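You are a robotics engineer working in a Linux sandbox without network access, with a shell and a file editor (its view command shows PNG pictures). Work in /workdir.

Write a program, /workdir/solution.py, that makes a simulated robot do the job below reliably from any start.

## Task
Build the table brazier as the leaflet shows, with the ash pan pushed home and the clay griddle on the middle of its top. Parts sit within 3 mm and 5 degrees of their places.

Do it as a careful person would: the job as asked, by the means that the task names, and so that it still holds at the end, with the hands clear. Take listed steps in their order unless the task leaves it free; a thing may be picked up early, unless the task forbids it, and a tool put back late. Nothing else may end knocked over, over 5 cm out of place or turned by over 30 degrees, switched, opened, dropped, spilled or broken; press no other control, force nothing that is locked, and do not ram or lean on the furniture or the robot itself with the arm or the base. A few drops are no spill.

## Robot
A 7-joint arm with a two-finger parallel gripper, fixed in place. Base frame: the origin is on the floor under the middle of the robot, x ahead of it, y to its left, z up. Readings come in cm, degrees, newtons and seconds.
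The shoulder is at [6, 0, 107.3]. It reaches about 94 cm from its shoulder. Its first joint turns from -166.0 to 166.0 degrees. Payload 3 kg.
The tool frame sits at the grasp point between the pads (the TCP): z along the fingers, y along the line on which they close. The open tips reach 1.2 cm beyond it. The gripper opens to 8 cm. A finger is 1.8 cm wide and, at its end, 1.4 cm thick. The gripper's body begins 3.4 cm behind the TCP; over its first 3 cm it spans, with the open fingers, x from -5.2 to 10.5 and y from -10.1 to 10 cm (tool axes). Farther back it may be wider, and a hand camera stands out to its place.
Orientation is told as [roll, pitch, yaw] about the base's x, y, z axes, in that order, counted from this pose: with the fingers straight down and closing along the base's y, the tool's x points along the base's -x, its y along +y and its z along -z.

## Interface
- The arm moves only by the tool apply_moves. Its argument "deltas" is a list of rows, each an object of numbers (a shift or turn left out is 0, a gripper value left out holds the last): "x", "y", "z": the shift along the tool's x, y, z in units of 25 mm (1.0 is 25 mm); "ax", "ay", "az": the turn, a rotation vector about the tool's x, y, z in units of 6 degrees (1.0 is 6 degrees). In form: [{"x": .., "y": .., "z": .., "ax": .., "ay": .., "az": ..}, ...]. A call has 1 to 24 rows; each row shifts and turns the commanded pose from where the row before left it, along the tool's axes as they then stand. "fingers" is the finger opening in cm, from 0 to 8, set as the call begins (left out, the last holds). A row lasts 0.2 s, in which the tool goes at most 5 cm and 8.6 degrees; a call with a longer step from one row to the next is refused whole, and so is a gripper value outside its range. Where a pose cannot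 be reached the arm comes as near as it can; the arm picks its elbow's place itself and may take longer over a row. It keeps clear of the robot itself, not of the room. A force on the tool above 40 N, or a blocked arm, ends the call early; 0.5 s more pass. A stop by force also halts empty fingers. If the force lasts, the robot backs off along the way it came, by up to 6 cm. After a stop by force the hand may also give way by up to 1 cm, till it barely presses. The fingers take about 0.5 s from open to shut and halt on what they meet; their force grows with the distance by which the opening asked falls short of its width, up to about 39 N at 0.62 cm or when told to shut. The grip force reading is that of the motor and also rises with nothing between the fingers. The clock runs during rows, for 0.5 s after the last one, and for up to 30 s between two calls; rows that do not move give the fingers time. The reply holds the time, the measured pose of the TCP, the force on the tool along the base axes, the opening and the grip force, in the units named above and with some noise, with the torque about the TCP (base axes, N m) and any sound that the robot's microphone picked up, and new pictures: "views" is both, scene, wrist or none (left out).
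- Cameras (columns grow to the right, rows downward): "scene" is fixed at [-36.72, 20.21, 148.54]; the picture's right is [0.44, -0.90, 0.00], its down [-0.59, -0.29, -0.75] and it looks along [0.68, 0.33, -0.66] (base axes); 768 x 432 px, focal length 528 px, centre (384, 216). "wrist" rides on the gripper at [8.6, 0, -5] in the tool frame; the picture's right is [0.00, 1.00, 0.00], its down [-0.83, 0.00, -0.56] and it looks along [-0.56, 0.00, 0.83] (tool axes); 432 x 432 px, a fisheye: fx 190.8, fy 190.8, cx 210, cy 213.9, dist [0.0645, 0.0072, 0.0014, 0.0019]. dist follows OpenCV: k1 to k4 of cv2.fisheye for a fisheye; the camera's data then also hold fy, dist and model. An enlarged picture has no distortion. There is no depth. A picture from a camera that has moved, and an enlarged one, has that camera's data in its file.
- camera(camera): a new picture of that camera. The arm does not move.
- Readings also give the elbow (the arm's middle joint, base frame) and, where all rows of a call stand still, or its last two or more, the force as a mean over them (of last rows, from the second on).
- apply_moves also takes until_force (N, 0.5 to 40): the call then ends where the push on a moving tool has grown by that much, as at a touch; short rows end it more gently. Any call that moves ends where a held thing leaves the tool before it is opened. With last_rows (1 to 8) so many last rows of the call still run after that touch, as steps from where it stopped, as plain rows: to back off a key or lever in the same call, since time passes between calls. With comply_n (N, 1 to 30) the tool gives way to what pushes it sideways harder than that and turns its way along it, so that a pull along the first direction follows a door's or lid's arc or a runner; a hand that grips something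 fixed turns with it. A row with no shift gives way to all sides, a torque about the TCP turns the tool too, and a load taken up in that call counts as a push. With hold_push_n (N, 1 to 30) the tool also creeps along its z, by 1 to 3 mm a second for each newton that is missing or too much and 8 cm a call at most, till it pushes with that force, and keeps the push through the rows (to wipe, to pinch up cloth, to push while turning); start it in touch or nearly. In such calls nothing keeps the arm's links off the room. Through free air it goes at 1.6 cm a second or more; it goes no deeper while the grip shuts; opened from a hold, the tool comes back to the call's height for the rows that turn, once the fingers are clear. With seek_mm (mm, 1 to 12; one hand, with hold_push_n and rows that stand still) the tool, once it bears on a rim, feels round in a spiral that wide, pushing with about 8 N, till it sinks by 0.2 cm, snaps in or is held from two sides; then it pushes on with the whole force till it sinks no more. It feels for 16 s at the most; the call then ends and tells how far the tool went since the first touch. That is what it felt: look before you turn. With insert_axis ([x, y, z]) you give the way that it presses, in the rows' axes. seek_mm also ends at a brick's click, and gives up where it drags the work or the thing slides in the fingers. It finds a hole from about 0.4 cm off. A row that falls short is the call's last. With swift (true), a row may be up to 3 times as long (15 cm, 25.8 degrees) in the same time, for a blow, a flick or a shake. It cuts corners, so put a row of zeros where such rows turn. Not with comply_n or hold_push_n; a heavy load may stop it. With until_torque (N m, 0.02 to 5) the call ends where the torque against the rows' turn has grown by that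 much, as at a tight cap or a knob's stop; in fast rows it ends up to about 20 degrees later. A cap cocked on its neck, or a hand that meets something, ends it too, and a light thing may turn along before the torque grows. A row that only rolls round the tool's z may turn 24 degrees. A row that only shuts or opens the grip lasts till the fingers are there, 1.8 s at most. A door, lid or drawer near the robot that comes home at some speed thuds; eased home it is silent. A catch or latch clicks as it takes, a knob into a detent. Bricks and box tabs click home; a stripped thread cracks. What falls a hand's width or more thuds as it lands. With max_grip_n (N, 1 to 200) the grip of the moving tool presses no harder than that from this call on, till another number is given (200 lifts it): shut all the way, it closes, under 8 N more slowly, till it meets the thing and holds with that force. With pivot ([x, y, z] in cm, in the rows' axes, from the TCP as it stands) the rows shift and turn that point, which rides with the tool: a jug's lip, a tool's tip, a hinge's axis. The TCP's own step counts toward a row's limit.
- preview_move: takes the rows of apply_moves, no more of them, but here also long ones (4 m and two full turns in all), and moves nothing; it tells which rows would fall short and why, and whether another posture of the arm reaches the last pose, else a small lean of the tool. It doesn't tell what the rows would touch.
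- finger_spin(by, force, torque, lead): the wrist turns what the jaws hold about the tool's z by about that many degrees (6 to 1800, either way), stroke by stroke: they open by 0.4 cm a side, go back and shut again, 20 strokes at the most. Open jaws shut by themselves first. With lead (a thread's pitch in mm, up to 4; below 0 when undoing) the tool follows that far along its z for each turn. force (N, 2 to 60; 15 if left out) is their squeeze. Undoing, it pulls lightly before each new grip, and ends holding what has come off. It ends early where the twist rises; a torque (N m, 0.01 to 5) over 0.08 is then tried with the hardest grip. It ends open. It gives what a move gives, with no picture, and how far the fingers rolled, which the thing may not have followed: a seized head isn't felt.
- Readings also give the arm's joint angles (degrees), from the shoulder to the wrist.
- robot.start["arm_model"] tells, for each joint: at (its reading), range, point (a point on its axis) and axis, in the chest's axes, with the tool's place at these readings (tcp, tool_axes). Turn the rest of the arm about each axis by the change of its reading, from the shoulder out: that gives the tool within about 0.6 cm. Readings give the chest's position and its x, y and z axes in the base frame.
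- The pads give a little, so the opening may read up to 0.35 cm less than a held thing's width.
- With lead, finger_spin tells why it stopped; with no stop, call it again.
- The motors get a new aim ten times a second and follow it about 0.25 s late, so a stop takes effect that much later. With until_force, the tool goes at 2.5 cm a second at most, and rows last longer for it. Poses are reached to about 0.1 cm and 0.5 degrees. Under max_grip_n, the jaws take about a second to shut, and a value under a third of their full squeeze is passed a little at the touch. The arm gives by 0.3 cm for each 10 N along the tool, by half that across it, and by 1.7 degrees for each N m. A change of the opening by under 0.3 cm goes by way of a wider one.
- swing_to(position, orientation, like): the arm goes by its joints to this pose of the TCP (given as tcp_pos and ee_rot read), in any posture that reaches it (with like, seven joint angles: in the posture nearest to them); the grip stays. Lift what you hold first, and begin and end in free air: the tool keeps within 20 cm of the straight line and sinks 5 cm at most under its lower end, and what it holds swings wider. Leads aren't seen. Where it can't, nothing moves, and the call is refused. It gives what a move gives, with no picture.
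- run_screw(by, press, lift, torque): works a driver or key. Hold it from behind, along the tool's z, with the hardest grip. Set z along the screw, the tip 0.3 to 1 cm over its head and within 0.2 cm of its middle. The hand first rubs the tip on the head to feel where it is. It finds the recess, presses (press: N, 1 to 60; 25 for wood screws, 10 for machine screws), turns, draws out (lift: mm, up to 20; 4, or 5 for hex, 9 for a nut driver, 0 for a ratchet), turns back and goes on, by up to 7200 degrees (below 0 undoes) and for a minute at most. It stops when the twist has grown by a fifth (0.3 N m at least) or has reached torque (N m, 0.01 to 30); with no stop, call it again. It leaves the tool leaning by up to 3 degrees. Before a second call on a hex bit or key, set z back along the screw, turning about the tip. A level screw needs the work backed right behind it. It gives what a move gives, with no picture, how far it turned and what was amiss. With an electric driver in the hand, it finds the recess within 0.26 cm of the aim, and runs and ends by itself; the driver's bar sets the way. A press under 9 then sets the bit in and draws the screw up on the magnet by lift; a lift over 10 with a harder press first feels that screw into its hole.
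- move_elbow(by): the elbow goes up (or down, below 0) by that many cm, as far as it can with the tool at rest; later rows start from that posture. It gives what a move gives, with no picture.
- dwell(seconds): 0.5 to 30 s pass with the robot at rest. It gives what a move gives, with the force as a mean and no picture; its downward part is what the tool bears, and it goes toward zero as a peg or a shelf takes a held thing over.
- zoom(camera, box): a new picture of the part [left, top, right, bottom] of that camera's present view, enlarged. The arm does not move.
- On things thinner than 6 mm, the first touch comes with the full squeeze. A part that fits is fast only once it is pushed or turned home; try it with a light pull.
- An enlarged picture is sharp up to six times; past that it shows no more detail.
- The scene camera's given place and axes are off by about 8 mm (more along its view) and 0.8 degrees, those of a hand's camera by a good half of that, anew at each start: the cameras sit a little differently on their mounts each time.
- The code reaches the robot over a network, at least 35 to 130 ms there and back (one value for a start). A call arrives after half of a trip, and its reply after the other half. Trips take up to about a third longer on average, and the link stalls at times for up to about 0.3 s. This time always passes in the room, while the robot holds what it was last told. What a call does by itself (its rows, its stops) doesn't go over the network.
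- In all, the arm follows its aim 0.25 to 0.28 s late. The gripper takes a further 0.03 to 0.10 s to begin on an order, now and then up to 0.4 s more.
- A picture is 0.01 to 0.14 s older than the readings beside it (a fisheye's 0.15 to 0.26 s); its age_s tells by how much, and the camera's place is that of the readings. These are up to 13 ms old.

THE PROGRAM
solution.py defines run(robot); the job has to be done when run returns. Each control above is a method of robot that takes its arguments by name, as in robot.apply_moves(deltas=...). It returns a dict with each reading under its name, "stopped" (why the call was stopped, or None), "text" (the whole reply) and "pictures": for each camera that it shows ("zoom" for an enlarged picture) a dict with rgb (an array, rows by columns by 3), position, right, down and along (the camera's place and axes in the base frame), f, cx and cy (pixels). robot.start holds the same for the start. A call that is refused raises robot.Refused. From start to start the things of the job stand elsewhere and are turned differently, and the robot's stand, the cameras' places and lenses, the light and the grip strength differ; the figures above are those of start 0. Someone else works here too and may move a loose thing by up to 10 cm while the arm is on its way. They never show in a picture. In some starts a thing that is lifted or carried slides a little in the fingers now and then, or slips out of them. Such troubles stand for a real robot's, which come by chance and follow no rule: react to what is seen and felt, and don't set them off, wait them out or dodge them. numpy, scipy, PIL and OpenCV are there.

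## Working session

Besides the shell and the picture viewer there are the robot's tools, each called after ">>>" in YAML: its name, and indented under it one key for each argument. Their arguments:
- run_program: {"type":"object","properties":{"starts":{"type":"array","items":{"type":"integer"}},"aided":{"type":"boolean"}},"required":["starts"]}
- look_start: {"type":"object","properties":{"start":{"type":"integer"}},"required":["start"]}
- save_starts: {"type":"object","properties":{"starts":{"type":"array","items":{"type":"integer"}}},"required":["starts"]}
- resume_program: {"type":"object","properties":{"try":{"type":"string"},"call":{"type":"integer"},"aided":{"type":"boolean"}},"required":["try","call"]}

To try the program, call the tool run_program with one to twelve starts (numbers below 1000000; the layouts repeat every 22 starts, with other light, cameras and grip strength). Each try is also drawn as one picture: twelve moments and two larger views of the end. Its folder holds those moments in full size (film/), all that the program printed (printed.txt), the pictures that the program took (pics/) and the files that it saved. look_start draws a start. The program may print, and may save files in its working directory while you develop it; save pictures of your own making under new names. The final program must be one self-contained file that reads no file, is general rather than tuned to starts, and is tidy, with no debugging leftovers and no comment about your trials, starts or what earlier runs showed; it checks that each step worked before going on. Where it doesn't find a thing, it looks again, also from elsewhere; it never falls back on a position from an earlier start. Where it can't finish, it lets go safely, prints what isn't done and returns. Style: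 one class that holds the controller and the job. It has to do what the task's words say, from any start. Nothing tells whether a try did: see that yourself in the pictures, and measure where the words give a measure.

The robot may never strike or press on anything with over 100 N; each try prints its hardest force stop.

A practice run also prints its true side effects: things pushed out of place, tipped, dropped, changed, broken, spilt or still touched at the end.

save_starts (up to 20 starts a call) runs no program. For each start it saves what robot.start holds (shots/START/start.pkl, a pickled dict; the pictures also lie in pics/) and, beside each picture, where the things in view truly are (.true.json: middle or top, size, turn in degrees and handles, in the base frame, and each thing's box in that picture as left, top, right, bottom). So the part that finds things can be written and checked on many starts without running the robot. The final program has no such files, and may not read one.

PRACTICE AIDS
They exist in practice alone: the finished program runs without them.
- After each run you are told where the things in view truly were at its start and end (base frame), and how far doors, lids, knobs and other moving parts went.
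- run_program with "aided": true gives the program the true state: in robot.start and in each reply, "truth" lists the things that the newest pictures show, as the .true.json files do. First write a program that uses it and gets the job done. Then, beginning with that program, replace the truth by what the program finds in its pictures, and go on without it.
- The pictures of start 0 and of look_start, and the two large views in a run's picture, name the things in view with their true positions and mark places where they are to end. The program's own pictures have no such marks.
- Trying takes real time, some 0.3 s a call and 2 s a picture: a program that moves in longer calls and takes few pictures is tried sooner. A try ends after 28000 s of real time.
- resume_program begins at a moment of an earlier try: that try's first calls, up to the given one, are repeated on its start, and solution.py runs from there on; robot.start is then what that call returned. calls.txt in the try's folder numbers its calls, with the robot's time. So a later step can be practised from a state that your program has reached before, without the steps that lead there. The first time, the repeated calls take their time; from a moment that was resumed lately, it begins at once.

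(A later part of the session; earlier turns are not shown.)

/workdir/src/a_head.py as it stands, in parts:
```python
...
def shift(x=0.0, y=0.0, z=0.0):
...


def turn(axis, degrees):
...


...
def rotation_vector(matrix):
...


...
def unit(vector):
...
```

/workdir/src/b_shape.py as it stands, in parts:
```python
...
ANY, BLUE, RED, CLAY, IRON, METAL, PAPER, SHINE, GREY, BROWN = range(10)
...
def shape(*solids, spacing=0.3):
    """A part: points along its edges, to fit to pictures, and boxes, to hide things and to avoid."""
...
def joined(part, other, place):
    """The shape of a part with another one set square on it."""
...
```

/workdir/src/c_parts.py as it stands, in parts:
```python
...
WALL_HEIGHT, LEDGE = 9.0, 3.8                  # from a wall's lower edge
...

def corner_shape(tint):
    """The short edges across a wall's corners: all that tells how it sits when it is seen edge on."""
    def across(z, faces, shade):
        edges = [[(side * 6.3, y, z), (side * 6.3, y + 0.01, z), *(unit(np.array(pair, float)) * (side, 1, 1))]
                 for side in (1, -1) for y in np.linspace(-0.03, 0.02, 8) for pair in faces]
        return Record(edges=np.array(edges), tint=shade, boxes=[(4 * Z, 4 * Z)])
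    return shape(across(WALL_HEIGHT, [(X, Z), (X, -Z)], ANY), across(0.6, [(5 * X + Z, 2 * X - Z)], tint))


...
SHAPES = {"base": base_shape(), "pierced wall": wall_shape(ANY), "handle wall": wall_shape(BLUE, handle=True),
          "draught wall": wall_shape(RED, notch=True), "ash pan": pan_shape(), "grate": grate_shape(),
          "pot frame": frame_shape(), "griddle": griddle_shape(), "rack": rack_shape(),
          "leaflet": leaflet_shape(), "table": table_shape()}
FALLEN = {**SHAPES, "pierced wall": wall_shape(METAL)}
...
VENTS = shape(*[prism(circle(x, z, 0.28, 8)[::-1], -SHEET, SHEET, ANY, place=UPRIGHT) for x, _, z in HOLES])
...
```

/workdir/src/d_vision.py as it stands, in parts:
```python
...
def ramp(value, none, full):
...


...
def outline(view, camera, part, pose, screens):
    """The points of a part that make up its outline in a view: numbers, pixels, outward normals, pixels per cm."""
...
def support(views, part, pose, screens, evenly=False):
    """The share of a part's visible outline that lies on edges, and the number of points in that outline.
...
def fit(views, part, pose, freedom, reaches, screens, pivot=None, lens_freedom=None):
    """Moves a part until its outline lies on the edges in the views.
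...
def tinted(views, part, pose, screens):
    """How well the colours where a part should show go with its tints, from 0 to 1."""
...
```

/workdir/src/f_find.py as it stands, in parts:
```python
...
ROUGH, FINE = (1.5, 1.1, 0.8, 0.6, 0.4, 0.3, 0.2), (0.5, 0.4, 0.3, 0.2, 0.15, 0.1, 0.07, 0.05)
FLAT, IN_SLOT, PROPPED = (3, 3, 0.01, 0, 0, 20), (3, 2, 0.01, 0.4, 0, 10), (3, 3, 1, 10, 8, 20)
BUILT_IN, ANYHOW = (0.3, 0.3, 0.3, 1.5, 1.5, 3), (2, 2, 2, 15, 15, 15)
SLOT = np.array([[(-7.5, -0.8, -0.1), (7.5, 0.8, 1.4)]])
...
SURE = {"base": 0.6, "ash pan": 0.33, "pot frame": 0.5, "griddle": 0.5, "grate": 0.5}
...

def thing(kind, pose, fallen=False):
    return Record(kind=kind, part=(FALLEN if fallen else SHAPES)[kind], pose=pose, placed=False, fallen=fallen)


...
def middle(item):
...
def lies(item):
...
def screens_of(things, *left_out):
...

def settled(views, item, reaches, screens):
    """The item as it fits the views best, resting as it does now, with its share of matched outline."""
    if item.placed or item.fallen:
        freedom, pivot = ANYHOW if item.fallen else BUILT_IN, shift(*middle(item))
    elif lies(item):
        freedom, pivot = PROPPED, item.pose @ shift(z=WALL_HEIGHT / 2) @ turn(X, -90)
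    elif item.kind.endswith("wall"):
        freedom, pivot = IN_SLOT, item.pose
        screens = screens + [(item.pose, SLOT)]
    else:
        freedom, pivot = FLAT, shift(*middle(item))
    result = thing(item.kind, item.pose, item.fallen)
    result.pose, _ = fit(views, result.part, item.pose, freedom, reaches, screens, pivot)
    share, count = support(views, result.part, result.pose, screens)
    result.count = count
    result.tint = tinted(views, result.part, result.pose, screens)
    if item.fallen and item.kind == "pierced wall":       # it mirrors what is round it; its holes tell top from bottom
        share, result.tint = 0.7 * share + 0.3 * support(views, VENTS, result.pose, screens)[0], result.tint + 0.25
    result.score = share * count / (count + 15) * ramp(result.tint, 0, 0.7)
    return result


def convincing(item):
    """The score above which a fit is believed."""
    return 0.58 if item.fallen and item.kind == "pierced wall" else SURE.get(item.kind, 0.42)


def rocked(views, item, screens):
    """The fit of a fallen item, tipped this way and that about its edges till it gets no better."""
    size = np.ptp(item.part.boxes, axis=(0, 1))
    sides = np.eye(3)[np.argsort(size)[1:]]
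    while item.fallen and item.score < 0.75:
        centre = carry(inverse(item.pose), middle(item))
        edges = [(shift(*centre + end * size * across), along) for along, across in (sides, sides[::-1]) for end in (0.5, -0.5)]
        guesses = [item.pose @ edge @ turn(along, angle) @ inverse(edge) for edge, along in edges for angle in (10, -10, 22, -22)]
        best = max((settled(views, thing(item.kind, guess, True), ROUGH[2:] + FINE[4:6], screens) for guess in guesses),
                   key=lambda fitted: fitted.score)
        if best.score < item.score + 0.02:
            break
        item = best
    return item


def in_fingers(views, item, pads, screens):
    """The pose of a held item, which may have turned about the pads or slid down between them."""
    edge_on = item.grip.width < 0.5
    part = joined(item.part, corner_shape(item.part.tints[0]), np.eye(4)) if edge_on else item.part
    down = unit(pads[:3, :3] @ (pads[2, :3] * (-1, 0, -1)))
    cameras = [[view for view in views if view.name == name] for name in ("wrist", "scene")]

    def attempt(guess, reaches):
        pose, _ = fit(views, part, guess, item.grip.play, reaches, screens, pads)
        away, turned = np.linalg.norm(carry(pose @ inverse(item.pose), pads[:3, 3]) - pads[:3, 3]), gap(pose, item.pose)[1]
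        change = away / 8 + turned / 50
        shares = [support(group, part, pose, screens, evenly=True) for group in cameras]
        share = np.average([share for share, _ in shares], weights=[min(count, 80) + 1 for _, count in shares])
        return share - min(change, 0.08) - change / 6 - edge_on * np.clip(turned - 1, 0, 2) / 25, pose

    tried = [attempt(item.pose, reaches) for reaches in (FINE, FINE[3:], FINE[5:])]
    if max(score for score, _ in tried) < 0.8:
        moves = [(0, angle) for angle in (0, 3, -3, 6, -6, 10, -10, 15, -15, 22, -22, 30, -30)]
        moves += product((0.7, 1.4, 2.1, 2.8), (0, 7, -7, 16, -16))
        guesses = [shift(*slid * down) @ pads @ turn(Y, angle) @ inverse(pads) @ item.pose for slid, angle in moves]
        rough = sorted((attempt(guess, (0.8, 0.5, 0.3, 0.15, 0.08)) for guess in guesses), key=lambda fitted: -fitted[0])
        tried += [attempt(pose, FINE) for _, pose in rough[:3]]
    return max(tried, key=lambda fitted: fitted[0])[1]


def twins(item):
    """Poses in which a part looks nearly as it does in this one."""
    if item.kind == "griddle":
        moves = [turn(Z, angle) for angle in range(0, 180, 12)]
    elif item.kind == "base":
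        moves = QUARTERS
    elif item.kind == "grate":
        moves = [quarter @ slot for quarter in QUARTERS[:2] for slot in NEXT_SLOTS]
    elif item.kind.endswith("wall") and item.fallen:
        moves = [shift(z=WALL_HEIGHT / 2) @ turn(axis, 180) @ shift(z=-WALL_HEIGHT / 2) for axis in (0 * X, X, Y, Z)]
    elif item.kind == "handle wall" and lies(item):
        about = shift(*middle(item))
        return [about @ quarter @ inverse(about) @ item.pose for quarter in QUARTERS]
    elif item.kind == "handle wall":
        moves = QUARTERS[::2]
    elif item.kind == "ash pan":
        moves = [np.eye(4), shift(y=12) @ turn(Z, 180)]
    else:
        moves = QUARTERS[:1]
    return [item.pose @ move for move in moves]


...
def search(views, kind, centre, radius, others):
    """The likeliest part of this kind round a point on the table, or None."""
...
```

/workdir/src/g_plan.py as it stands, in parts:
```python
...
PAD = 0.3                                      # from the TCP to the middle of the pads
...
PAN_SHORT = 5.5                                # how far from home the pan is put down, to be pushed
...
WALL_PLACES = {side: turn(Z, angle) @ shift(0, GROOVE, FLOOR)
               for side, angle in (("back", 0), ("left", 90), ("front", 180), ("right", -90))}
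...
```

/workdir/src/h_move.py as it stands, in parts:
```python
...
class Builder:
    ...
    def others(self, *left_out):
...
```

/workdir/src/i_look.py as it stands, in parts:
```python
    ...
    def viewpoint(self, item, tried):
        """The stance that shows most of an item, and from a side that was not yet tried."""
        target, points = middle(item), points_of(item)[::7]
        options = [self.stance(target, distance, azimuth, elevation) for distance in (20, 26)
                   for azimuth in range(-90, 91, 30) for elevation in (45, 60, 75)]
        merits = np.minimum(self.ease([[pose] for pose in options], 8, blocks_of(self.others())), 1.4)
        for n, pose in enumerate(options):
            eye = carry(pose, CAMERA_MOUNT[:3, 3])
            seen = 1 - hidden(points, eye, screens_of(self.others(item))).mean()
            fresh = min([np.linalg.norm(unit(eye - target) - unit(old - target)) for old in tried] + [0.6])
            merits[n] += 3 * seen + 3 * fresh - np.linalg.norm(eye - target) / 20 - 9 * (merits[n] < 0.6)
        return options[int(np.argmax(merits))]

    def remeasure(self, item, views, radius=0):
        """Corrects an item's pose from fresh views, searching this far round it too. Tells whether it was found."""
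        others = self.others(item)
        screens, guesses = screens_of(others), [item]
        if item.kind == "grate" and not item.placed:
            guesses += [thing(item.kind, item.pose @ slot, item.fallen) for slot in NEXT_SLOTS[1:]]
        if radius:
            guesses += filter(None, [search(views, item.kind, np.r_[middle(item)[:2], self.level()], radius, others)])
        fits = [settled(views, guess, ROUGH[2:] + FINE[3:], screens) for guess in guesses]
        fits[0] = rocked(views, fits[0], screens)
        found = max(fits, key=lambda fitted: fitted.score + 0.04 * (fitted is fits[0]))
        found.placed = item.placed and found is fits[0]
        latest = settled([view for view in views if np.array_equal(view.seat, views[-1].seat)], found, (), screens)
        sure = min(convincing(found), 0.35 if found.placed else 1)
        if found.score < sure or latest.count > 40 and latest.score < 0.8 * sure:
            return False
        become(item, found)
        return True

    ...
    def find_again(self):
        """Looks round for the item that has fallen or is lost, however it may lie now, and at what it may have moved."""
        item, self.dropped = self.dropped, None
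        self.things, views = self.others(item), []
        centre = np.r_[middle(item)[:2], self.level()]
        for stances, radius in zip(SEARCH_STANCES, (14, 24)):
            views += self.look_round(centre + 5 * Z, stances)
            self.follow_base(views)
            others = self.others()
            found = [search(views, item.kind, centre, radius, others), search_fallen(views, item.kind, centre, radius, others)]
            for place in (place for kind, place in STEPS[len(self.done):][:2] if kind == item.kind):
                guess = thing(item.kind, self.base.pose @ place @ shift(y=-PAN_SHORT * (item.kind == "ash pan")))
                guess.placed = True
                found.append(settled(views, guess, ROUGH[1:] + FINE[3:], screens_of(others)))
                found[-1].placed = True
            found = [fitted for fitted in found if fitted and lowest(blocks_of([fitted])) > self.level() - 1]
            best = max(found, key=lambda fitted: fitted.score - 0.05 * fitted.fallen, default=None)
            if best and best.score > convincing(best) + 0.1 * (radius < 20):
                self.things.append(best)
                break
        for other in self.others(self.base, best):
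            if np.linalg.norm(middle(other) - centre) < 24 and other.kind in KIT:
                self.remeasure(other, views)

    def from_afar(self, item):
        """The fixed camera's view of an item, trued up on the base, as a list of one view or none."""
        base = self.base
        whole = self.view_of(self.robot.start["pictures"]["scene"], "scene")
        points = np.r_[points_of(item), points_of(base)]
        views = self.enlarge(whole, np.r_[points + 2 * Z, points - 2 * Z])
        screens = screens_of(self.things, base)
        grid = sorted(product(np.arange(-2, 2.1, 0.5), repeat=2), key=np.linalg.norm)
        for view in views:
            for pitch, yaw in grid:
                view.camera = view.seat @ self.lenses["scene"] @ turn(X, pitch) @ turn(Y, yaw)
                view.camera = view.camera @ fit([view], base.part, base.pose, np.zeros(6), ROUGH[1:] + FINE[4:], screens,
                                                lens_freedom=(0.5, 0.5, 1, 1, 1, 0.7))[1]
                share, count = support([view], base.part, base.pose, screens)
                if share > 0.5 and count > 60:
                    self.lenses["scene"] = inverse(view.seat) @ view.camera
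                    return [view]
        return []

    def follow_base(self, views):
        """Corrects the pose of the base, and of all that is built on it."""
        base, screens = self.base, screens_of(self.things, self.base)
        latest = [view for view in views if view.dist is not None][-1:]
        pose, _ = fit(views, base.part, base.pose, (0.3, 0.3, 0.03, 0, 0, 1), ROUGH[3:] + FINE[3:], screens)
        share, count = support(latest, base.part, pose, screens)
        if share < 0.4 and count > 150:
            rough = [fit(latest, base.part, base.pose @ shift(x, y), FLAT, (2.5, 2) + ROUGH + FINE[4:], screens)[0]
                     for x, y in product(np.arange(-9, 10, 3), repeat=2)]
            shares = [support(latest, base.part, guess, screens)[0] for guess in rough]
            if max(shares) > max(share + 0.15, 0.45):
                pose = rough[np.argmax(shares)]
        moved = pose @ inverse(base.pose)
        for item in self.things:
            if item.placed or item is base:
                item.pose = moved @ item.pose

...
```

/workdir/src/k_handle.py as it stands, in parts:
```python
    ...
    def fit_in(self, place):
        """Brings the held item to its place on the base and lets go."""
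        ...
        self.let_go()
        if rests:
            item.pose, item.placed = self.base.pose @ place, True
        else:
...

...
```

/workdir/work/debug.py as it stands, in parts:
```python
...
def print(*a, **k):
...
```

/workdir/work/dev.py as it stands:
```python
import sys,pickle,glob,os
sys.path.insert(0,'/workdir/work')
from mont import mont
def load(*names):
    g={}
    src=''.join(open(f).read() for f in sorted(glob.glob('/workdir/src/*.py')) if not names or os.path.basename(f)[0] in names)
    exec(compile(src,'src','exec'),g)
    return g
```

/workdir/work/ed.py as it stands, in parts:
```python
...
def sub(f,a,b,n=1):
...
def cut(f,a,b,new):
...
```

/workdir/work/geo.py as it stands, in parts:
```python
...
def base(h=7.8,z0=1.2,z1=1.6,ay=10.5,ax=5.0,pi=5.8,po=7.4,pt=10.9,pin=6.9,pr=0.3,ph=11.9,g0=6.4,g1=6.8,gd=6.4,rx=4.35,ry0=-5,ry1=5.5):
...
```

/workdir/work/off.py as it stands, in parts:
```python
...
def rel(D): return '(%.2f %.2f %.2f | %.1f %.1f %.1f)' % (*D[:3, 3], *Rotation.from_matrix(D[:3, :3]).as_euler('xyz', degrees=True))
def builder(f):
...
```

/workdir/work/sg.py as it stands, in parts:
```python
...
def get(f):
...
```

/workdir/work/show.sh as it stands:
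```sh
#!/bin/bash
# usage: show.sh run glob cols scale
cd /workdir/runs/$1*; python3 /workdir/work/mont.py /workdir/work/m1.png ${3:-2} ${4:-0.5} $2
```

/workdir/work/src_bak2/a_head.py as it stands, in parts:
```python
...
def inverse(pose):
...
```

```bash
cd /workdir/work; cat > e22.py <<'E'
from off import *
b,views=builder('/workdir/runs/037_start206/d017*.pkl')
scr=screens_of(b.things)
for vs in (views[:3],views[3:],views):
    g=thing('pierced wall',b.base.pose@WALL_PLACES['back']); g.placed=True
    s=settled(vs,g,ROUGH[1:]+FINE[3:],scr); print(len(vs),'%.2f %.2f'%(s.score,s.tint),s.count,rel(inverse(b.base.pose)@s.pose),support(vs,s.part,s.pose,scr),support(vs,VENTS,s.pose,scr))
    s=settled(vs,g,FINE[3:],scr); print(len(vs),'%.2f %.2f'%(s.score,s.tint),s.count,rel(inverse(b.base.pose)@s.pose),support(vs,s.part,s.pose,scr),support(vs,VENTS,s.pose,scr))
for f in sorted(glob.glob('/workdir/runs/03[457]*/d0*_re_pierced*.pkl')):
    b,views=builder(f)
    it=next((t for t in b.things if t.kind=='pierced wall'),None)
    if not it or not it.placed: continue
    scr=screens_of(b.others(it))
    s=settled(views,it,(),scr); print(f[14:31],len(views),'%.2f tint %.2f'%(s.score,s.tint),'share %.2f/%d'%support(views,s.part,s.pose,scr),'vents %.2f/%d'%support(views,VENTS,s.pose,scr))
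E
python3 e22.py; ./show.sh 037_start206 'd017*.jpg' 1 0.42
```

```text
3 0.40 0.54 487 (-0.01 6.61 1.88 | 0.0 0.0 -0.1) (0.5338809034907598, 487) (0.39403973509933776, 302)
3 0.39 0.53 488 (-0.02 6.60 1.88 | -0.0 0.1 -0.0) (0.5286885245901639, 488) (0.39072847682119205, 302)
3 0.31 0.47 458 (0.00 6.52 1.68 | -0.6 -0.0 0.1) (0.4650655021834061, 458) (0.40425531914893614, 329)
3 0.31 0.47 458 (0.00 6.52 1.68 | -0.6 -0.0 0.1) (0.4672489082969432, 458) (0.3981762917933131, 329)
6 0.33 0.52 905 (0.02 6.55 1.75 | -0.4 -0.2 0.3) (0.4552486187845304, 905) (0.4212218649517685, 622)
6 0.33 0.52 908 (0.02 6.55 1.75 | -0.4 -0.2 0.3) (0.45484581497797355, 908) (0.4180064308681672, 622)
034_start100/d006 2 0.61 tint 0.57 share 0.79/318 vents 0.45/224
034_start101/d005 2 0.70 tint 0.95 share 0.73/332 vents 0.61/224
034_start102/d008 2 0.74 tint 0.73 share 0.78/330 vents 0.67/224
034_start103/d005 2 0.71 tint 0.84 share 0.74/332 vents 0.48/224
034_start104/d006 2 0.73 tint 0.91 share 0.77/320 vents 0.59/224
034_start105/d005 2 0.81 tint 0.78 share 0.85/318 vents 0.79/224
034_start107/d006 2 0.79 tint 0.93 share 0.82/334 vents 0.60/224
034_start108/d006 2 0.85 tint 0.83 share 0.89/334 vents 0.75/224
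034_start109/d006 2 0.82 tint 0.73 share 0.86/332 vents 0.82/224
034_start110/d006 2 0.72 tint 0.94 share 0.75/332 vents 0.59/224
034_start111/d005 2 0.67 tint 0.62 share 0.79/316 vents 0.51/224
035_start112/d005 2 0.87 tint 0.70 share 0.91/328 vents 0.35/224
035_start113/d006 2 0.79 tint 0.91 share 0.82/334 vents 0.59/224
035_start114/d005 2 0.00 tint 0.00 share 0.05/312 vents 0.10/224
035_start114/d006 4 0.00 tint 0.00 share 0.06/616 vents 0.17/448
035_start114/d007 4 0.01 tint 0.10 share 0.07/608 vents 0.17/424
035_start114/d008 4 0.02 tint 0.21 share 0.05/608 vents 0.07/422
035_start115/d009 2 0.63 tint 0.99 share 0.66/310 vents 0.61/224
037_start200/d013 2 0.83 tint 0.83 share 0.87/310 vents 0.75/224
037_start202/d012 2 0.79 tint 0.72 share 0.82/312 vents 0.82/224
037_start203/d005 2 0.45 tint 0.48 share 0.68/310 vents 0.53/224
037_start204/d005 2 0.58 tint 0.89 share 0.61/306 vents 0.68/224
037_start205/d005 2 0.81 tint 0.78 share 0.85/310 vents 0.65/224
037_start207/d005 2 0.69 tint 0.68 share 0.74/310 vents 0.56/224
037_start208/d005 2 0.71 tint 1.00 share 0.75/318 vents 0.60/224
```

View /workdir/work/m1.png

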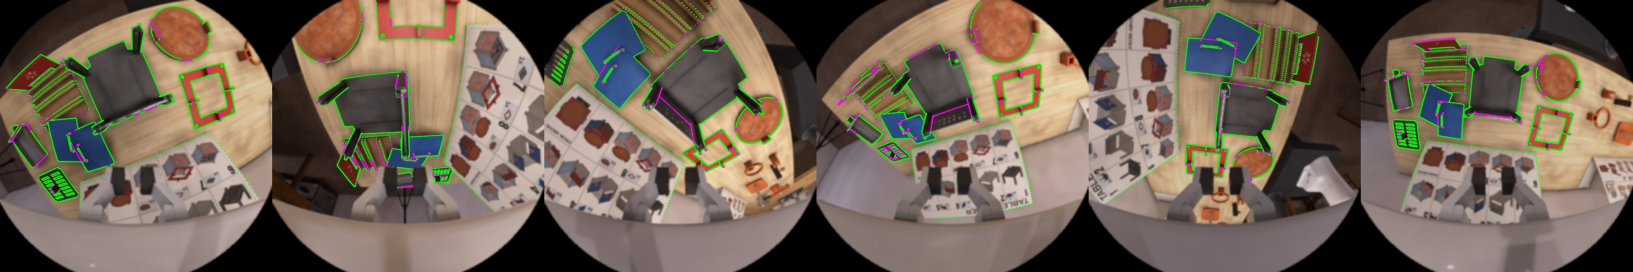

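```bash
cd /workdir/work; cat > p1.py <<'E'
from ed import *
sub('c','''def corner_shape(tint):
    """The short edges across a wall's corners: all that tells how it sits when it is seen edge on."""''','''def cornered(wall):
    """A wall with the short edges across its corners: all that tells how it sits when it is seen edge on."""''')
sub('c','''    return shape(across(WALL_HEIGHT, [(X, Z), (X, -Z)], ANY), across(0.6, [(5 * X + Z, 2 * X - Z)], tint))''',
'''    corners = shape(across(WALL_HEIGHT, [(X, Z), (X, -Z)], ANY), across(0.6, [(5 * X + Z, 2 * X - Z)], wall.tints[0]))
    return joined(wall, corners, np.eye(4))''')
sub('f','joined(item.part, corner_shape(item.part.tints[0]), np.eye(4)) if edge_on','cornered(item.part) if edge_on')
cut('f','def settled(views','def rocked(','''def settled(views, item, reaches, screens):
    """The item as it fits the views best, resting as it does now, with its share of matched outline."""
    result = thing(item.kind, item.pose, item.fallen, item.placed)
    part, freedom, pivot = result.part, FLAT, shift(*middle(item))
    if item.placed or item.fallen:
        freedom = ANYHOW if item.fallen else BUILT_IN
    elif lies(item):
        freedom, pivot = PROPPED, item.pose @ shift(z=WALL_HEIGHT / 2) @ turn(X, -90)
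    elif item.kind.endswith("wall"):
        part, freedom, pivot = cornered(part), IN_SLOT, item.pose
        screens = screens + [(item.pose, SLOT)]
    result.pose, _ = fit(views, part, item.pose, freedom, reaches, screens, pivot)
    share, result.count = support(views, result.part, result.pose, screens)
    tint = tinted(views, result.part, result.pose, screens)
    if item.kind == "pierced wall" and (item.fallen or item.placed):      # it mirrors what is round it
        share, tint = 0.7 * share + 0.3 * support(views, VENTS, result.pose, screens)[0], tint + 0.25
    result.score = share * result.count / (result.count + 15) * ramp(tint, 0, 0.7)
    return result


def convincing(item):
    """The score above which a fit is believed."""
    if item.placed:
        return 0.33
    return 0.58 if item.fallen and item.kind == "pierced wall" else SURE.get(item.kind, 0.42)


''')
sub('f','''def thing(kind, pose, fallen=False):
    return Record(kind=kind, part=(FALLEN if fallen else SHAPES)[kind], pose=pose, placed=False, fallen=fallen)''','''def thing(kind, pose, fallen=False, placed=False):
    return Record(kind=kind, part=(FALLEN if fallen else SHAPES)[kind], pose=pose, fallen=fallen, placed=placed)''')
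sub('i','''        found.placed = item.placed and found is fits[0]
''','')
sub('i','''        sure = min(convincing(found), 0.35 if found.placed else 1)
        if found.score < sure or latest.count > 40 and latest.score < 0.8 * sure:
''','''        faint = 0.4 if item.kind == "pierced wall" and not item.fallen else 0.8
        if found.score < convincing(found) or latest.count > 40 and latest.score < faint * convincing(found):
''')
sub('i','''                guess = thing(item.kind, self.base.pose @ place @ shift(y=-PAN_SHORT * (item.kind == "ash pan")))
                guess.placed = True
                found.append(settled(views, guess, ROUGH[1:] + FINE[3:], screens_of(others)))
                found[-1].placed = True
''','''                pose = self.base.pose @ place @ shift(y=-PAN_SHORT * (item.kind == "ash pan"))
                found.append(settled(views, thing(item.kind, pose, placed=True), ROUGH[1:] + FINE[3:], screens_of(others)))
''')
sub('i','''            merits[n] += 3 * seen + 3 * fresh''','''            facing = min(abs(unit(eye - target) @ item.pose[:3, 1]), 0.4) if item.kind.endswith("wall") else 0
            merits[n] += 3 * (seen + fresh + facing)''')
sub('k','''        if rests:
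            item.pose''','''        if item.pose[2, 3] < level + 1:
            item.pose''')
E
python3 p1.py; cat ed.py; ./lg.sh 037_start209 'INSTALL pierced' 75 200
```

```text
import glob
def path(f): return f if '/' in f else glob.glob('/workdir/src/'+f+'*')[0]
def sub(f,a,b,n=1):
    f=path(f); s=open(f).read(); assert s.count(a)>=1,(f,a); assert n!=1 or s.count(a)==1,('many',f,a); open(f,'w').write(s.replace(a,b))
def cut(f,a,b,new):
    f=path(f); s=open(f).read(); i=s.index(a); j=s.index(b,i+1) if b else len(s); open(f,'w').write(s[:i]+new+s[j:])
INSTALL pierced wall call 20 cpu 40
ROUND call 20
 #21 t63.6 12 (21.10 -11.11 18.31 | 0.1 10.1 6.8) F [0.2, 0.7, 0.1] w 7.99 0.0 
REMEASURE pierced wall True (19.24 -11.33 0.80 | 0.1 -0.0 -3.1) change (0.65 0.05 0.00 | 0.1 0.0 -0.0) err [0.6 0. 0. ] tilt 0/0 d002_re_pierced_wall
TAKE pierced wall (0.00 -0.00 8.45 | 0.0 -0.0 180.0) open 1.3 scoop 0 short 0.0
 #24 t72.8 23 {fingers: 1.3} (19.27 -11.35 15.23 | -0.1 -0.2 176.9) F [-0.3, -0.1, -0.4] w 1.34 0.0 
REMEASURE pierced wall True (19.66 -11.31 0.80 | 0.3 -0.0 -3.1) change (0.42 0.04 -0.00 | 0.2 -0.0 0.0) err [1. 0.1 0. ] tilt 0/0 d003_re_pierced_wall
 #27 t75.8 3 {uf: 6} (19.64 -11.30 11.94 | -0.4 0.1 177.2) F [-0.5, 0.0, 0.8] w 1.34 0.1
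 #28 t77.7 7 {uf: 5} (19.65 -11.37 8.97 | -0.5 0.1 177.2) F [0.1, -0.4, -0.1] w 1.34 0.0 
 #29 t79.3 4 {fingers: 0.0} (19.65 -11.40 8.98 | -0.3 0.1 177.1) F [0.11, -0.68, -0.06] w 0.24 23.7
 #30 t81.0 6 {uf: 15} @(19.70 -11.42 3.76 | 0.3 -0.0 -2.9) F [0.1, -0.9, -2.8] w 0.24 24.0
 #31 t85.0 16 (-0.04 6.62 20.43 | -0.2 0.2 179.9) F [-0.7, 0.3, -1.4] w 0.24 24.2 
 BASE (0.02 0.07 0.01 | -0.0 0.0 0.0) 0.89/894
SIGHT pierced wall base (0.02 0.07 0.01 | -0.0 0.0 0.0) item (0.35 6.65 13.09 | 0.4 -1.1 -0.4) from grip (0.34 0.02 -1.16 | 0.2 0.9 0.2) [0.42/178, 0.43/178, 0.51/124] err [ 1.3 -0. 0.9] tilt 1/0 d004
 #35 t89.6 5 {uf: 6} @(0.35 6.61 12.64 | -0.0 -0.5 -0.4) F [0.3, -0.8, -2.4] w 0.24 24.3 STOP 3
 #36 t91.0 4 {uf: 6} @(0.04 6.60 11.47 | 0.3 -0.1 0.2) F [1.9, -0.4, 0.2] w 0.24 24.1
 #37 t91.7 1 {uf: 6} @(0.04 6.62 11.45 | 0.2 0.1 0.3) F [2.0, -1.9, 4.3] w 0.24 24.2
 #38 t92.5 1 {uf: 6} @(0.02 6.62 11.46 | 0.3 -0.0 0.2) F [3.4, -1.6, 5.8] w 0.24 24.0
 #39 t93.2 1 {uf: 6} @(0.07 6.59 11.37 | 0.3 0.2 0.2) F [3.3, -1.8, 4.5] w 0.24 24.0
 #40 t94.9 14 {uf: 3} @(-0.03 6.54 11.17 | 0.3 0.1 0.2) F [0.2, -0.3, -0.9] w 0.24 24.3 STOP 6
 #41 t95.7 1 @(-0.05 6.55 11.94 | 0.3 0.1 0.2) F [-0.8, -0.4, -1.1] w 0.24 24.0
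 BASE (0.01 0.01 0.00 | -0.0 -0.0 -0.0) 0.91/924
SIGHT pierced wall base (0.01 0.01 0.00 | -0.0 -0.0 -0.0) item (0.77 6.55 12.08 | 0.3 -4.5 0.1) from grip (0.49 0.02 -1.26 | 0.3 5.5 0.3) [0.40/197, 0.40/197, 0.19/119] err [2.1 0. 0.9] tilt 5/6 d005_
 #45 t99.9 3 {uf: 6} @(0.03 6.54 11.39 | -0.1 -0.3 0.2) F [-0.1, -0.5, -2.0] w 0.24 24.0
 #46 t100.6 1 {uf: 6} @(-0.06 6.55 11.24 | -0.2 -0.3 0.2) F [-0.2, -2.1, -1.5] w 0.24 24.0
 #47 t101.4 1 {uf: 6} @(0.01 6.60 11.37 | -0.2 -0.4 0.3) F [0.2, -1.8, -2.7] w 0.24 24.0
 #48 t103.1 14 {uf: 3} @(-0.03 6.62 11.06 | -0.2 -0.3 0.3) F [-0.2, -2.0, -2.4] w 0.24 24.1 STOP 6
 #49 t104.0 1 @(0.04 6.77 11.86 | 0.0 0.0 -0.2) F [0.4, 0.2, -1.7] w 0.24 24.0
 #50 t105.2 2 {uf: 6} @(0.04 6.77 11.75 | 0.2 0.4 -0.3) F [-0.2, 0.4, -1.4] w 0.24 24.0 STOP 2
 #51 t106.2 2 {uf: 6} @(0.10 6.58 11.25 | -0.6 -0.4 0.4) F [-1.1, -1.0, -1.4] w 0.24 23.3
 #52 t106.9 1 {uf: 6} @(0.10 6.55 11.36 | 0.0 -0.3 -0.1) F [1.0, -3.1, -2.6] w 0.24 23.9
 #53 t107.6 1 {uf: 6} @(-0.04 6.59 11.32 | -0.1 -0.3 -0.1) F [0.7, -2.9, -2.0] w 0.24 24.5
 #54 t108.4 1 {uf: 6} @(-0.04 6.66 11.30 | -0.2 -0.2 0.1) F [0.2, -3.4, -0.9] w 0.24 23.8
 #55 t110.8 14 {uf: 3} @(-0.13 6.57 10.84 | -0.3 0.1 0.3) F [-0.2, -3.1, -2.7] w 0.25 23.4 STOP 9
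 #56 t111.5 1 @(-0.03 6.60 11.60 | -0.2 -0.3 0.1) F [-0.8, -2.3, -2.9] w 0.25 24.4
 BASE (0.00 0.02 -0.01 | 0.0 -0.0 -0.0) 0.90/916
SIGHT pierced wall base (0.00 0.02 -0.01 | 0.0 -0.0 -0.0) item (0.01 6.58 11.63 | -0.3 -0.2 0.0) from grip (0.54 0.03 -1.30 | 0.3 5.5 0.4) [0.40/193, 0.35/193, 0.05/115] err [2.3 0.1 0.7] tilt 0/11 d0
 #60 t115.7 1 {uf: 6} @(-0.06 6.59 11.41 | -0.4 -0.1 0.1) F [-1.0, -3.5, -0.1] w 0.25 23.6
 #61 t116.5 1 {uf: 6} @(0.05 6.53 11.19 | 0.3 0.0 -0.2) F [0.4, -2.5, -1.3] w 0.25 23.5
 #62 t118.7 14 {uf: 3} @(-0.05 6.50 10.89 | 0.3 0.0 -0.3) F [-0.4, -1.9, -2.5] w 0.25 24.6 STOP 9
 #63 t119.5 1 @(-0.10 6.51 11.52 | 0.2 0.1 -0.2) F [0.2, -1.1, -2.9] w 0.25 23.8
 #64 t120.2 1 {uf: 6} @(-0.04 6.53 11.45 | 0.2 0.1 -0.2) F [0.0, -1.5, -1.1] w 0.25 24.3
 #65 t121.0 1 {uf: 6} @(-0.03 6.57 11.40 | 0.1 0.1 -0.1) F [-0.2, -3.3, -1.3] w 0.25 23.7
 #66 t122.7 14 {uf: 3} @(0.11 6.64 11.13 | 0.0 0.1 0.1) F [-0.7, -4.1, -3.7] w 0.24 23.9 STOP 6
 #67 t123.4 1 @(0.10 6.87 11.99 | 0.6 0.2 -0.4) F [0.1, 0.6, -1.5] w 0.24 23.5
 #68 t124.6 2 {uf: 6} @(0.07 6.74 11.76 | 0.3 0.0 -0.3) F [0.1, -0.7, -2.2] w 0.24 24.3 STOP 2
 #69 t125.6 2 {uf: 6} @(0.06 6.78 11.75 | 0.3 0.0 -0.3) F [0.0, -0.5, -2.5] w 0.24 23.6 STOP 2
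 #70 t126.8 2 {uf: 6} @(0.10 6.77 11.71 | -0.2 0.2 0.0) F [-0.8, 0.2, -1.7] w 0.24 23.8 STOP 2
 #71 t128.0 2 {uf: 6} @(0.04 6.69 11.63 | 0.0 0.5 0.0) F [-0.2, 0.6, -1.6] w 0.24 24.3 STOP 2
 #72 t129.0 1 {uf: 6} @(0.08 6.77 11.68 | 0.0 -0.1 0.0) F [0.7, 0.5, 0.2] w 0.24 23.9 STOP 1
 #73 t130.1 1 {uf: 6} @(0.12 6.73 11.65 | 0.0 0.0 -0.1) F [0.2, -0.2, -2.7] w 0.24 24.2 STOP 1
 #74 t131.2 1 {uf: 6} @(0.07 6.71 11.65 | 0.0 0.0 -0.1) F [0.5, -0.7, -2.2] w 0.24 23.8 STOP 1
 #75 t132.3 14 {uf: 3} @(0.07 6.71 11.63 | 0.0 0.1 -0.1) F [0.6, -0.7, -2.0] w 0.24 23.9 STOP 3
 #76 t133.0 1 @(0.02 6.83 12.41 | 0.0 0.1 -0.1) F [-0.1, -0.7, -1.8] w 0.24 23.3
 BASE (0.00 0.00 -0.00 | -0.0 0.0 -0.0) 0.90/908
SIGHT pierced wall base (0.00 0.00 -0.00 | -0.0 0.0 -0.0) item (0.16 6.86 12.43 | 0.1 -0.4 0.0) from grip (0.61 0.02 -1.29 | 0.3 5.9 0.3) [0.40/197, 0.40/197, 0.31/112] err [2.4 0.1 0.6] tilt 0/13 d00
 #80 t137.3 3 {uf: 6} @(-0.01 6.47 11.34 | -0.2 -0.1 0.0) F [0.1, 0.1, -0.7] w 0.24 23.6
 #81 t139.7 14 {uf: 3} @(0.03 6.25 10.86 | -0.2 -0.1 0.0) F [-0.1, 0.3, -2.2] w 0.24 23.5 STOP 9
 #82 t140.4 1 @(-0.00 6.24 11.66 | -0.2 -0.1 0.0) F [0.0, -0.3, -2.5] w 0.24 24.0
 #83 t141.4 2 {uf: 6} @(0.31 6.57 11.29 | -0.2 -0.1 0.0) F [0.0, 0.9, -1.5] w 0.24 24.1
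 #84 t144.3 14 {uf: 3} @(0.28 6.57 10.68 | -0.3 -0.1 0.1) F [0.7, -0.2, -1.8] w 0.24 23.9 STOP 12
 #85 t145.2 1 @(0.29 6.57 11.52 | -0.2 -0.1 0.0) F [0.5, 0.2, -1.8] w 0.24 24.3
 #86 t146.2 2 {uf: 6} @(-0.12 6.56 11.31 | -0.3 -0.1 0.0) F [0.6, 0.0, -0.9] w 0.24 24.0
 #87 t146.9 1 {uf: 6} @(-0.33 6.56 11.32 | -0.2 -0.1 0.0) F [0.2, -0.5, -2.2] w 0.24 23.9
 #88 t148.6 14 {uf: 3} @(-0.37 6.56 10.91 | -0.3 -0.0 0.1) F [-0.3, -1.6, -2.7] w 0.24 23.8 STOP 6
 #89 t149.4 1 @(-0.33 6.54 11.74 | -0.2 -0.1 0.0) F [0.1, -0.1, -1.4] w 0.24 24.0
 BASE (-0.02 -0.01 0.00 | -0.0 0.0 0.0) 0.90/926
SIGHT pierced wall base (-0.02 -0.01 0.00 | -0.0 0.0 0.0) item (-0.23 6.56 11.90 | -0.2 -0.3 0.0) from grip (0.70 0.02 -1.42 | 0.3 6.0 0.3) [0.37/193, 0.36/193, 0.17/112] err [2.5 0.1 0.7] tilt 0/13 d
 #93 t154.1 2 {uf: 6} @(-0.12 6.65 11.67 | -0.1 0.1 0.1) F [2.0, -1.9, -0.1] w 0.24 23.8 STOP 2
 #94 t154.9 1 {uf: 6} @(-0.13 6.64 11.11 | -0.3 0.0 0.4) F [0.1, -3.1, -2.8] w 0.24 23.5
 #95 t155.6 1 {uf: 6} @(0.03 6.61 11.32 | 0.0 -0.1 0.2) F [-0.1, -2.7, -2.1] w 0.24 24.3
 #96 t158.2 14 {uf: 3} @(0.03 6.64 10.87 | -0.2 0.1 0.4) F [0.3, -1.5, -1.5] w 0.24 23.7 STOP 10
 #97 t158.9 1 @(0.07 6.68 11.66 | 0.4 0.2 -0.1) F [0.1, 0.1, -1.2] w 0.24 23.8
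 #98 t159.7 1 {uf: 6} @(-0.04 6.58 11.33 | 0.1 -0.3 -0.0) F [0.2, -0.7, -2.1] w 0.24 24.6
 #99 t160.8 14 {uf: 3} @(-0.02 6.59 11.25 | -0.0 -0.3 0.1) F [0.0, -2.5, -1.7] w 0.24 24.0 STOP 3
```

```bash
cd /workdir/work; ./show.sh 037_start209 'd00[46]_*.jpg' 1 0.75; cat e14.py e12.py
```

```text
# in-hand regression on pinched walls: first sighting after each take
from off import *
def short(D): return '(%5.2f %5.2f %4.1f)'%(D[0,3],D[2,3],np.degrees(rotation_vector(D)[1]))
R=[]
for d in sorted(sum((glob.glob('../runs/'+a+'*') for a in sys.argv[2:]),[])):
    first=False
    for l in open(d+'/log.txt'):
        if l.startswith('TAKE'): first=True
        if not(l.startswith('SIGHT') and 'wall' in l and first): continue
        first=False; f=d+'/'+l.split()[-1]+'.pkl'
        try: b,views=builder(f)
        except Exception as e: continue
        it=b.held
        if it.grip.width>0.5 or sys.argv[1] not in it.kind: continue
        tool=views[0].hand[0]; nom=tool@inverse(it.grip.carried); scr=screens_of(b.things,it)
        m=re.search(r'err \[(.*?)\]',l); true=middle(it)-np.array(m[1].split(),float) if m else None
        old=it.pose; out=[]
        for vs in (views,views[:2]):
            it.pose=nom; out.append(in_fingers(vs,it,tool@shift(z=PAD),scr))
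        e=''
        if true is not None: e=[(nom[:3,:3].T@(middle(thing(it.kind,p))-true))[[0,2]].round(1) for p in [nom]+out]
        R.append([[*(inverse(nom)@p)[[0,2],3],np.degrees(rotation_vector(inverse(nom)@p)[1])] for p in [old]+out])
        print(d[-12:][:3],d.split('start')[1],it.kind[:4],len(views),*[short(inverse(tool)@p@it.grip.carried) for p in [old]+out],*['%.2f'%support(views[2:],it.part,p,scr,True)[0] for p in (old,out[0])],*e,flush=True)
R=np.array(R); print('median abs',np.median(np.abs(R),0).round(2).tolist()); print('90%',np.percentile(np.abs(R),90,0).round(2).tolist())
from off import *
for f in sys.argv[1:]:
    b,views=builder(f); it=b.held; tool=views[0].hand[0]; scr=screens_of(b.things,it)
    nom=tool@inverse(it.grip.carried); pads=tool@shift(z=PAD)
    part=joined(it.part,corner_shape(it.part.tints[0]),np.eye(4))
    for name,p in [('nom',nom),('got',it.pose)]+[('fit%d'%k,fit(views,part,nom,it.grip.play,FINE[k:],scr,pads)[0]) for k in (0,3,5)]:
        print(name,rel(inverse(tool)@p@it.grip.carried),['%.2f/%d'%support([v],part,p,scr,True) for v in views],'%.2f'%support(views,part,p,scr,True)[0])
```

View /workdir/work/m1.png

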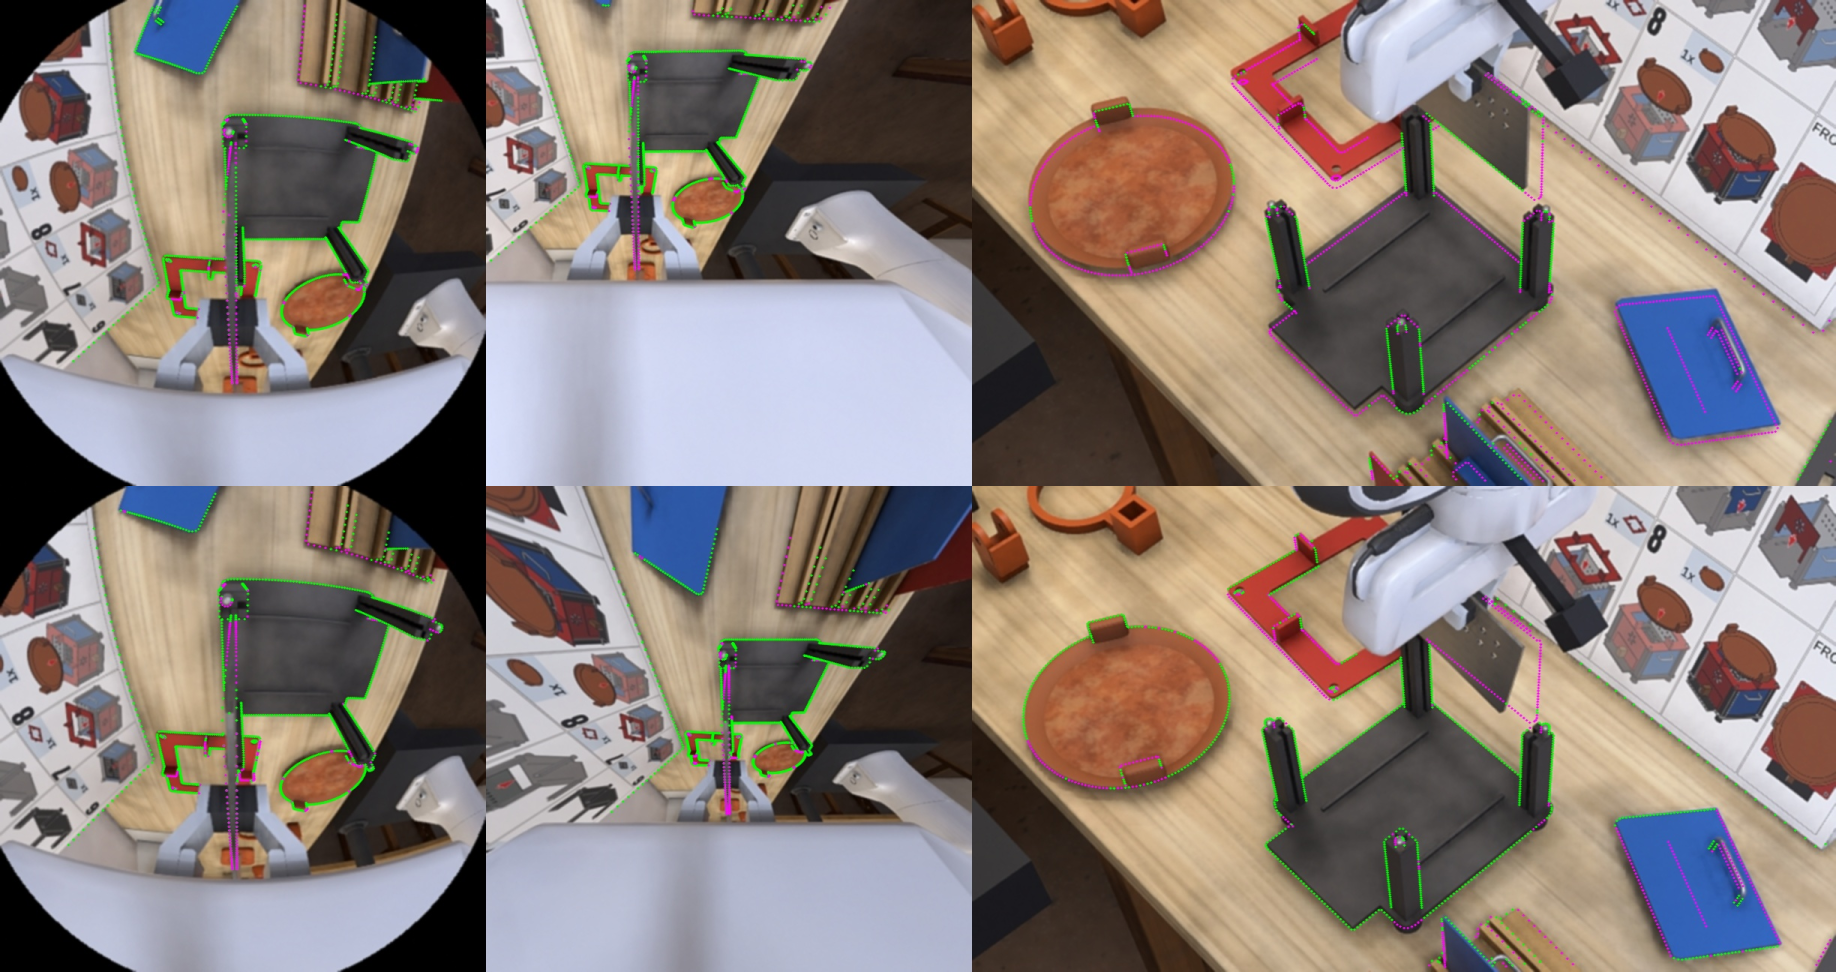

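```bash
cd /workdir/work; cat > e23.py <<'E'
# scene camera alignment: shares as logged, and the best over the grid
from off import *
for d in sorted(sum((glob.glob('../runs/'+a+'*') for a in ('034','035','037')),[])):
    fs=sorted(glob.glob(d+'/d*_sight_pierced*.pkl'))[:1]
    for f in fs:
        b,views=builder(f); base=b.base; scr=screens_of(b.things,base)
        if len(views)<3: print(f[8:20],'no scene view'); continue
        v=views[2]; got=support([v],base.part,base.pose,scr); cam=v.camera; res=[]; t=time.time()
        for pitch,yaw in sorted(product(np.arange(-2,2.1,0.5),repeat=2),key=np.linalg.norm)[:45]:
            v.camera=v.seat@turn(X,pitch)@turn(Y,yaw)
            v.camera=v.camera@fit([v],base.part,base.pose,np.zeros(6),ROUGH[1:]+FINE[4:],scr,lens_freedom=(0.5,0.5,1,1,1,0.7))[1]
            res.append(support([v],base.part,base.pose,scr)[0])
        res=np.array(res); v.camera=cam
        print(f[8:20],'got %.2f/%d'%got,'best %.2f'%res.max(),'first good',np.argmax(res>res.max()-0.04),'second %.2f'%res[res<res.max()-0.1].max(initial=0),'wall pts',support([v],b.held.part,b.held.pose,screens_of(b.things,b.held))[1],'%.1fs'%(time.time()-t))
E
python3 e23.py
```

```text
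034_start100 got 0.54/499 best 0.82 first good 7 second 0.54 wall pts 145 2.2s
034_start101 got 0.92/501 best 0.92 first good 0 second 0.49 wall pts 147 2.1s
034_start102 got 0.88/494 best 0.88 first good 0 second 0.71 wall pts 106 2.0s
034_start103 got 0.92/495 best 0.92 first good 1 second 0.41 wall pts 143 2.0s
034_start104 got 0.86/503 best 0.87 first good 0 second 0.51 wall pts 152 2.2s
034_start105 got 0.93/499 best 0.93 first good 0 second 0.44 wall pts 146 2.1s
034_start106 no scene view
034_start107 got 0.89/496 best 0.90 first good 0 second 0.67 wall pts 143 2.1s
034_start108 got 0.90/497 best 0.93 first good 0 second 0.63 wall pts 155 2.1s
034_start109 got 0.51/483 best 0.92 first good 6 second 0.65 wall pts 156 2.0s
034_start110 got 0.93/506 best 0.93 first good 0 second 0.43 wall pts 134 2.1s
034_start111 got 0.91/497 best 0.91 first good 9 second 0.48 wall pts 145 2.1s
035_start112 got 0.95/499 best 0.95 first good 6 second 0.47 wall pts 125 2.0s
035_start113 got 0.90/493 best 0.90 first good 0 second 0.62 wall pts 147 1.9s
035_start114 got 0.89/490 best 0.89 first good 0 second 0.64 wall pts 152 1.9s
035_start115 got 0.65/502 best 0.89 first good 4 second 0.65 wall pts 157 2.1s
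037_start200 got 0.88/498 best 0.88 first good 5 second 0.46 wall pts 161 1.9s
037_start202 got 0.86/499 best 0.86 first good 0 second 0.61 wall pts 139 1.8s
037_start203 got 0.86/496 best 0.87 first good 0 second 0.47 wall pts 142 1.8s
037_start204 got 0.91/502 best 0.93 first good 0 second 0.69 wall pts 138 1.8s
037_start205 got 0.89/484 best 0.89 first good 0 second 0.60 wall pts 157 1.7s
037_start206 got 0.87/507 best 0.88 first good 1 second 0.63 wall pts 139 1.9s
037_start207 got 0.92/500 best 0.92 first good 0 second 0.63 wall pts 133 2.0s
037_start208 got 0.90/502 best 0.91 first good 4 second 0.48 wall pts 161 2.0s
037_start209 got 0.54/500 best 0.91 first good 9 second 0.54 wall pts 124 2.1s
```

```bash
cd /workdir/work; cat > p2.py <<'E'
from ed import *
cut('i','''        screens = screens_of(self.things, base)
        grid''','    def follow_base','''        views = [view for view in views if true_up(view, base, screens_of(self.things, base))]
        for view in views:
            self.lenses["scene"] = inverse(view.seat) @ view.camera
        return views

''')
sub('f','def twins(item):','''def true_up(view, base, screens):
    """Corrects the place of a view's camera by the base, whose pose is known. Tells whether that went well."""
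    start, best = view.camera, (0, view.camera)
    for pitch, yaw in sorted(product(np.arange(-2, 2.1, 0.5), repeat=2), key=np.linalg.norm):
        view.camera = start @ turn(X, pitch) @ turn(Y, yaw)
        view.camera = view.camera @ fit([view], base.part, base.pose, np.zeros(6), ROUGH[1:] + FINE[4:], screens,
                                        lens_freedom=(0.5, 0.5, 1, 1, 1, 0.7))[1]
        share, count = support([view], base.part, base.pose, screens)
        if count > 60 and share > best[0]:
            best = share, view.camera
        if best[0] > 0.78:
            break
    share, view.camera = best
    return share > 0.5


def twins(item):''')
E
python3 p2.py; cat > e24.py <<'E'
# in-hand fit from wrong priors; truth = fit that went in at once, or the aided truth
from off import *
import os
def cases(kind):
    for d in sorted(sum((glob.glob('../runs/'+a+'*') for a in ('034','035','037','038','039')),[])):
        L=open(d+'/log.txt').read().split('\n'); n=0
        for l in L:
            if not(l.startswith('SIGHT') and kind in l): continue
            f=d+'/'+l.split()[-1]+'.pkl'; m=re.search(r'err \[(.*?)\] tilt (\d+)/(\d+)',l)
            b,views=builder(f); it=b.held
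            if it.grip.width>0.5 or len(views)<3: continue
            if m:
                err=np.array(m[1].split(),float)
                if np.abs(err).max()>0.25 or abs(int(m[2])-int(m[3]))>1: continue
            elif min(support([v],it.part,it.pose,screens_of(b.things,it),True)[0] for v in views[2:])<0.45: continue
            true_up(views[2],b.base,screens_of(b.things,b.base))
            yield f[8:20],b,views,it
            break
PERT=[(0,0,0),(1.0,0,0),(-1.0,0.3,3),(0,0.8,0),(0.2,0.6,9),(0.5,0.3,-14),(-0.4,1.2,20),(1.1,-0.9,5)]
res=[];t=time.time()
for name,b,views,it in cases(sys.argv[1]):
    tool=views[0].hand[0]; pads=tool@shift(z=PAD); scr=screens_of(b.things,it); true=it.pose; row=[]
    for vs in (views,views[:2]) if 'both' in sys.argv else (views,):
      for x,z,a in PERT:
        it.pose=pads@turn(Y,-a)@shift(-x,0,-z)@inverse(pads)@true
        D=inverse(true)@in_fingers(vs,it,pads,scr)
        row.append(max(abs(D[0,3])/0.4,abs(D[2,3])/0.4,abs(np.degrees(rotation_vector(D)[1]))/3))
    res.append(row); print(name,' '.join('%.1f'%r if r>0.5 else '.' for r in row),flush=True)
res=np.array(res); print('ok',(res<1).mean(0).round(2),'all %.2f'%(res<1).mean(),'%.1fs each'%((time.time()-t)/res.size))
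E
timeout 560 python3 e24.py pierced
```

```text
034_start100 . . 1.3 . . . . 3.3
034_start101 . . 1.3 . . 4.5 . 4.8
034_start102 . . 1.1 . . . . .
034_start103 . . 1.2 . . . . .
034_start104 . . 1.5 . . . . .
034_start105 . . 1.4 . . 4.8 6.7 .
034_start107 . . 1.9 . . . 6.8 5.3
034_start108 . . . . . . . .
034_start109 . . . . . 4.7 . 4.4
034_start110 . . 1.6 . . . 7.3 1.9
034_start111 . 1.9 1.4 . 3.5 . . 1.2
035_start112 . 1.4 1.5 . . . . 4.1
035_start113 . . 1.6 . . 4.7 6.4 1.9
035_start115 . 1.7 1.3 . 1.8 1.6 6.2 1.7
037_start200 . . . . . . . 0.9
037_start202 . . 1.0 1.3 2.6 4.6 3.6 .
037_start203 . . 2.3 . . . 6.6 4.7
037_start204 . . 1.4 . . . . 4.1
037_start205 . . 2.2 . . . . 1.1
037_start206 . 0.5 . . . . . 1.8
037_start207 . . 0.8 . . . 0.8 .
037_start208 . . . . . . . 3.2
ok [1.   0.86 0.27 0.95 0.86 0.73 0.68 0.36] all 0.72 1.8s each
```

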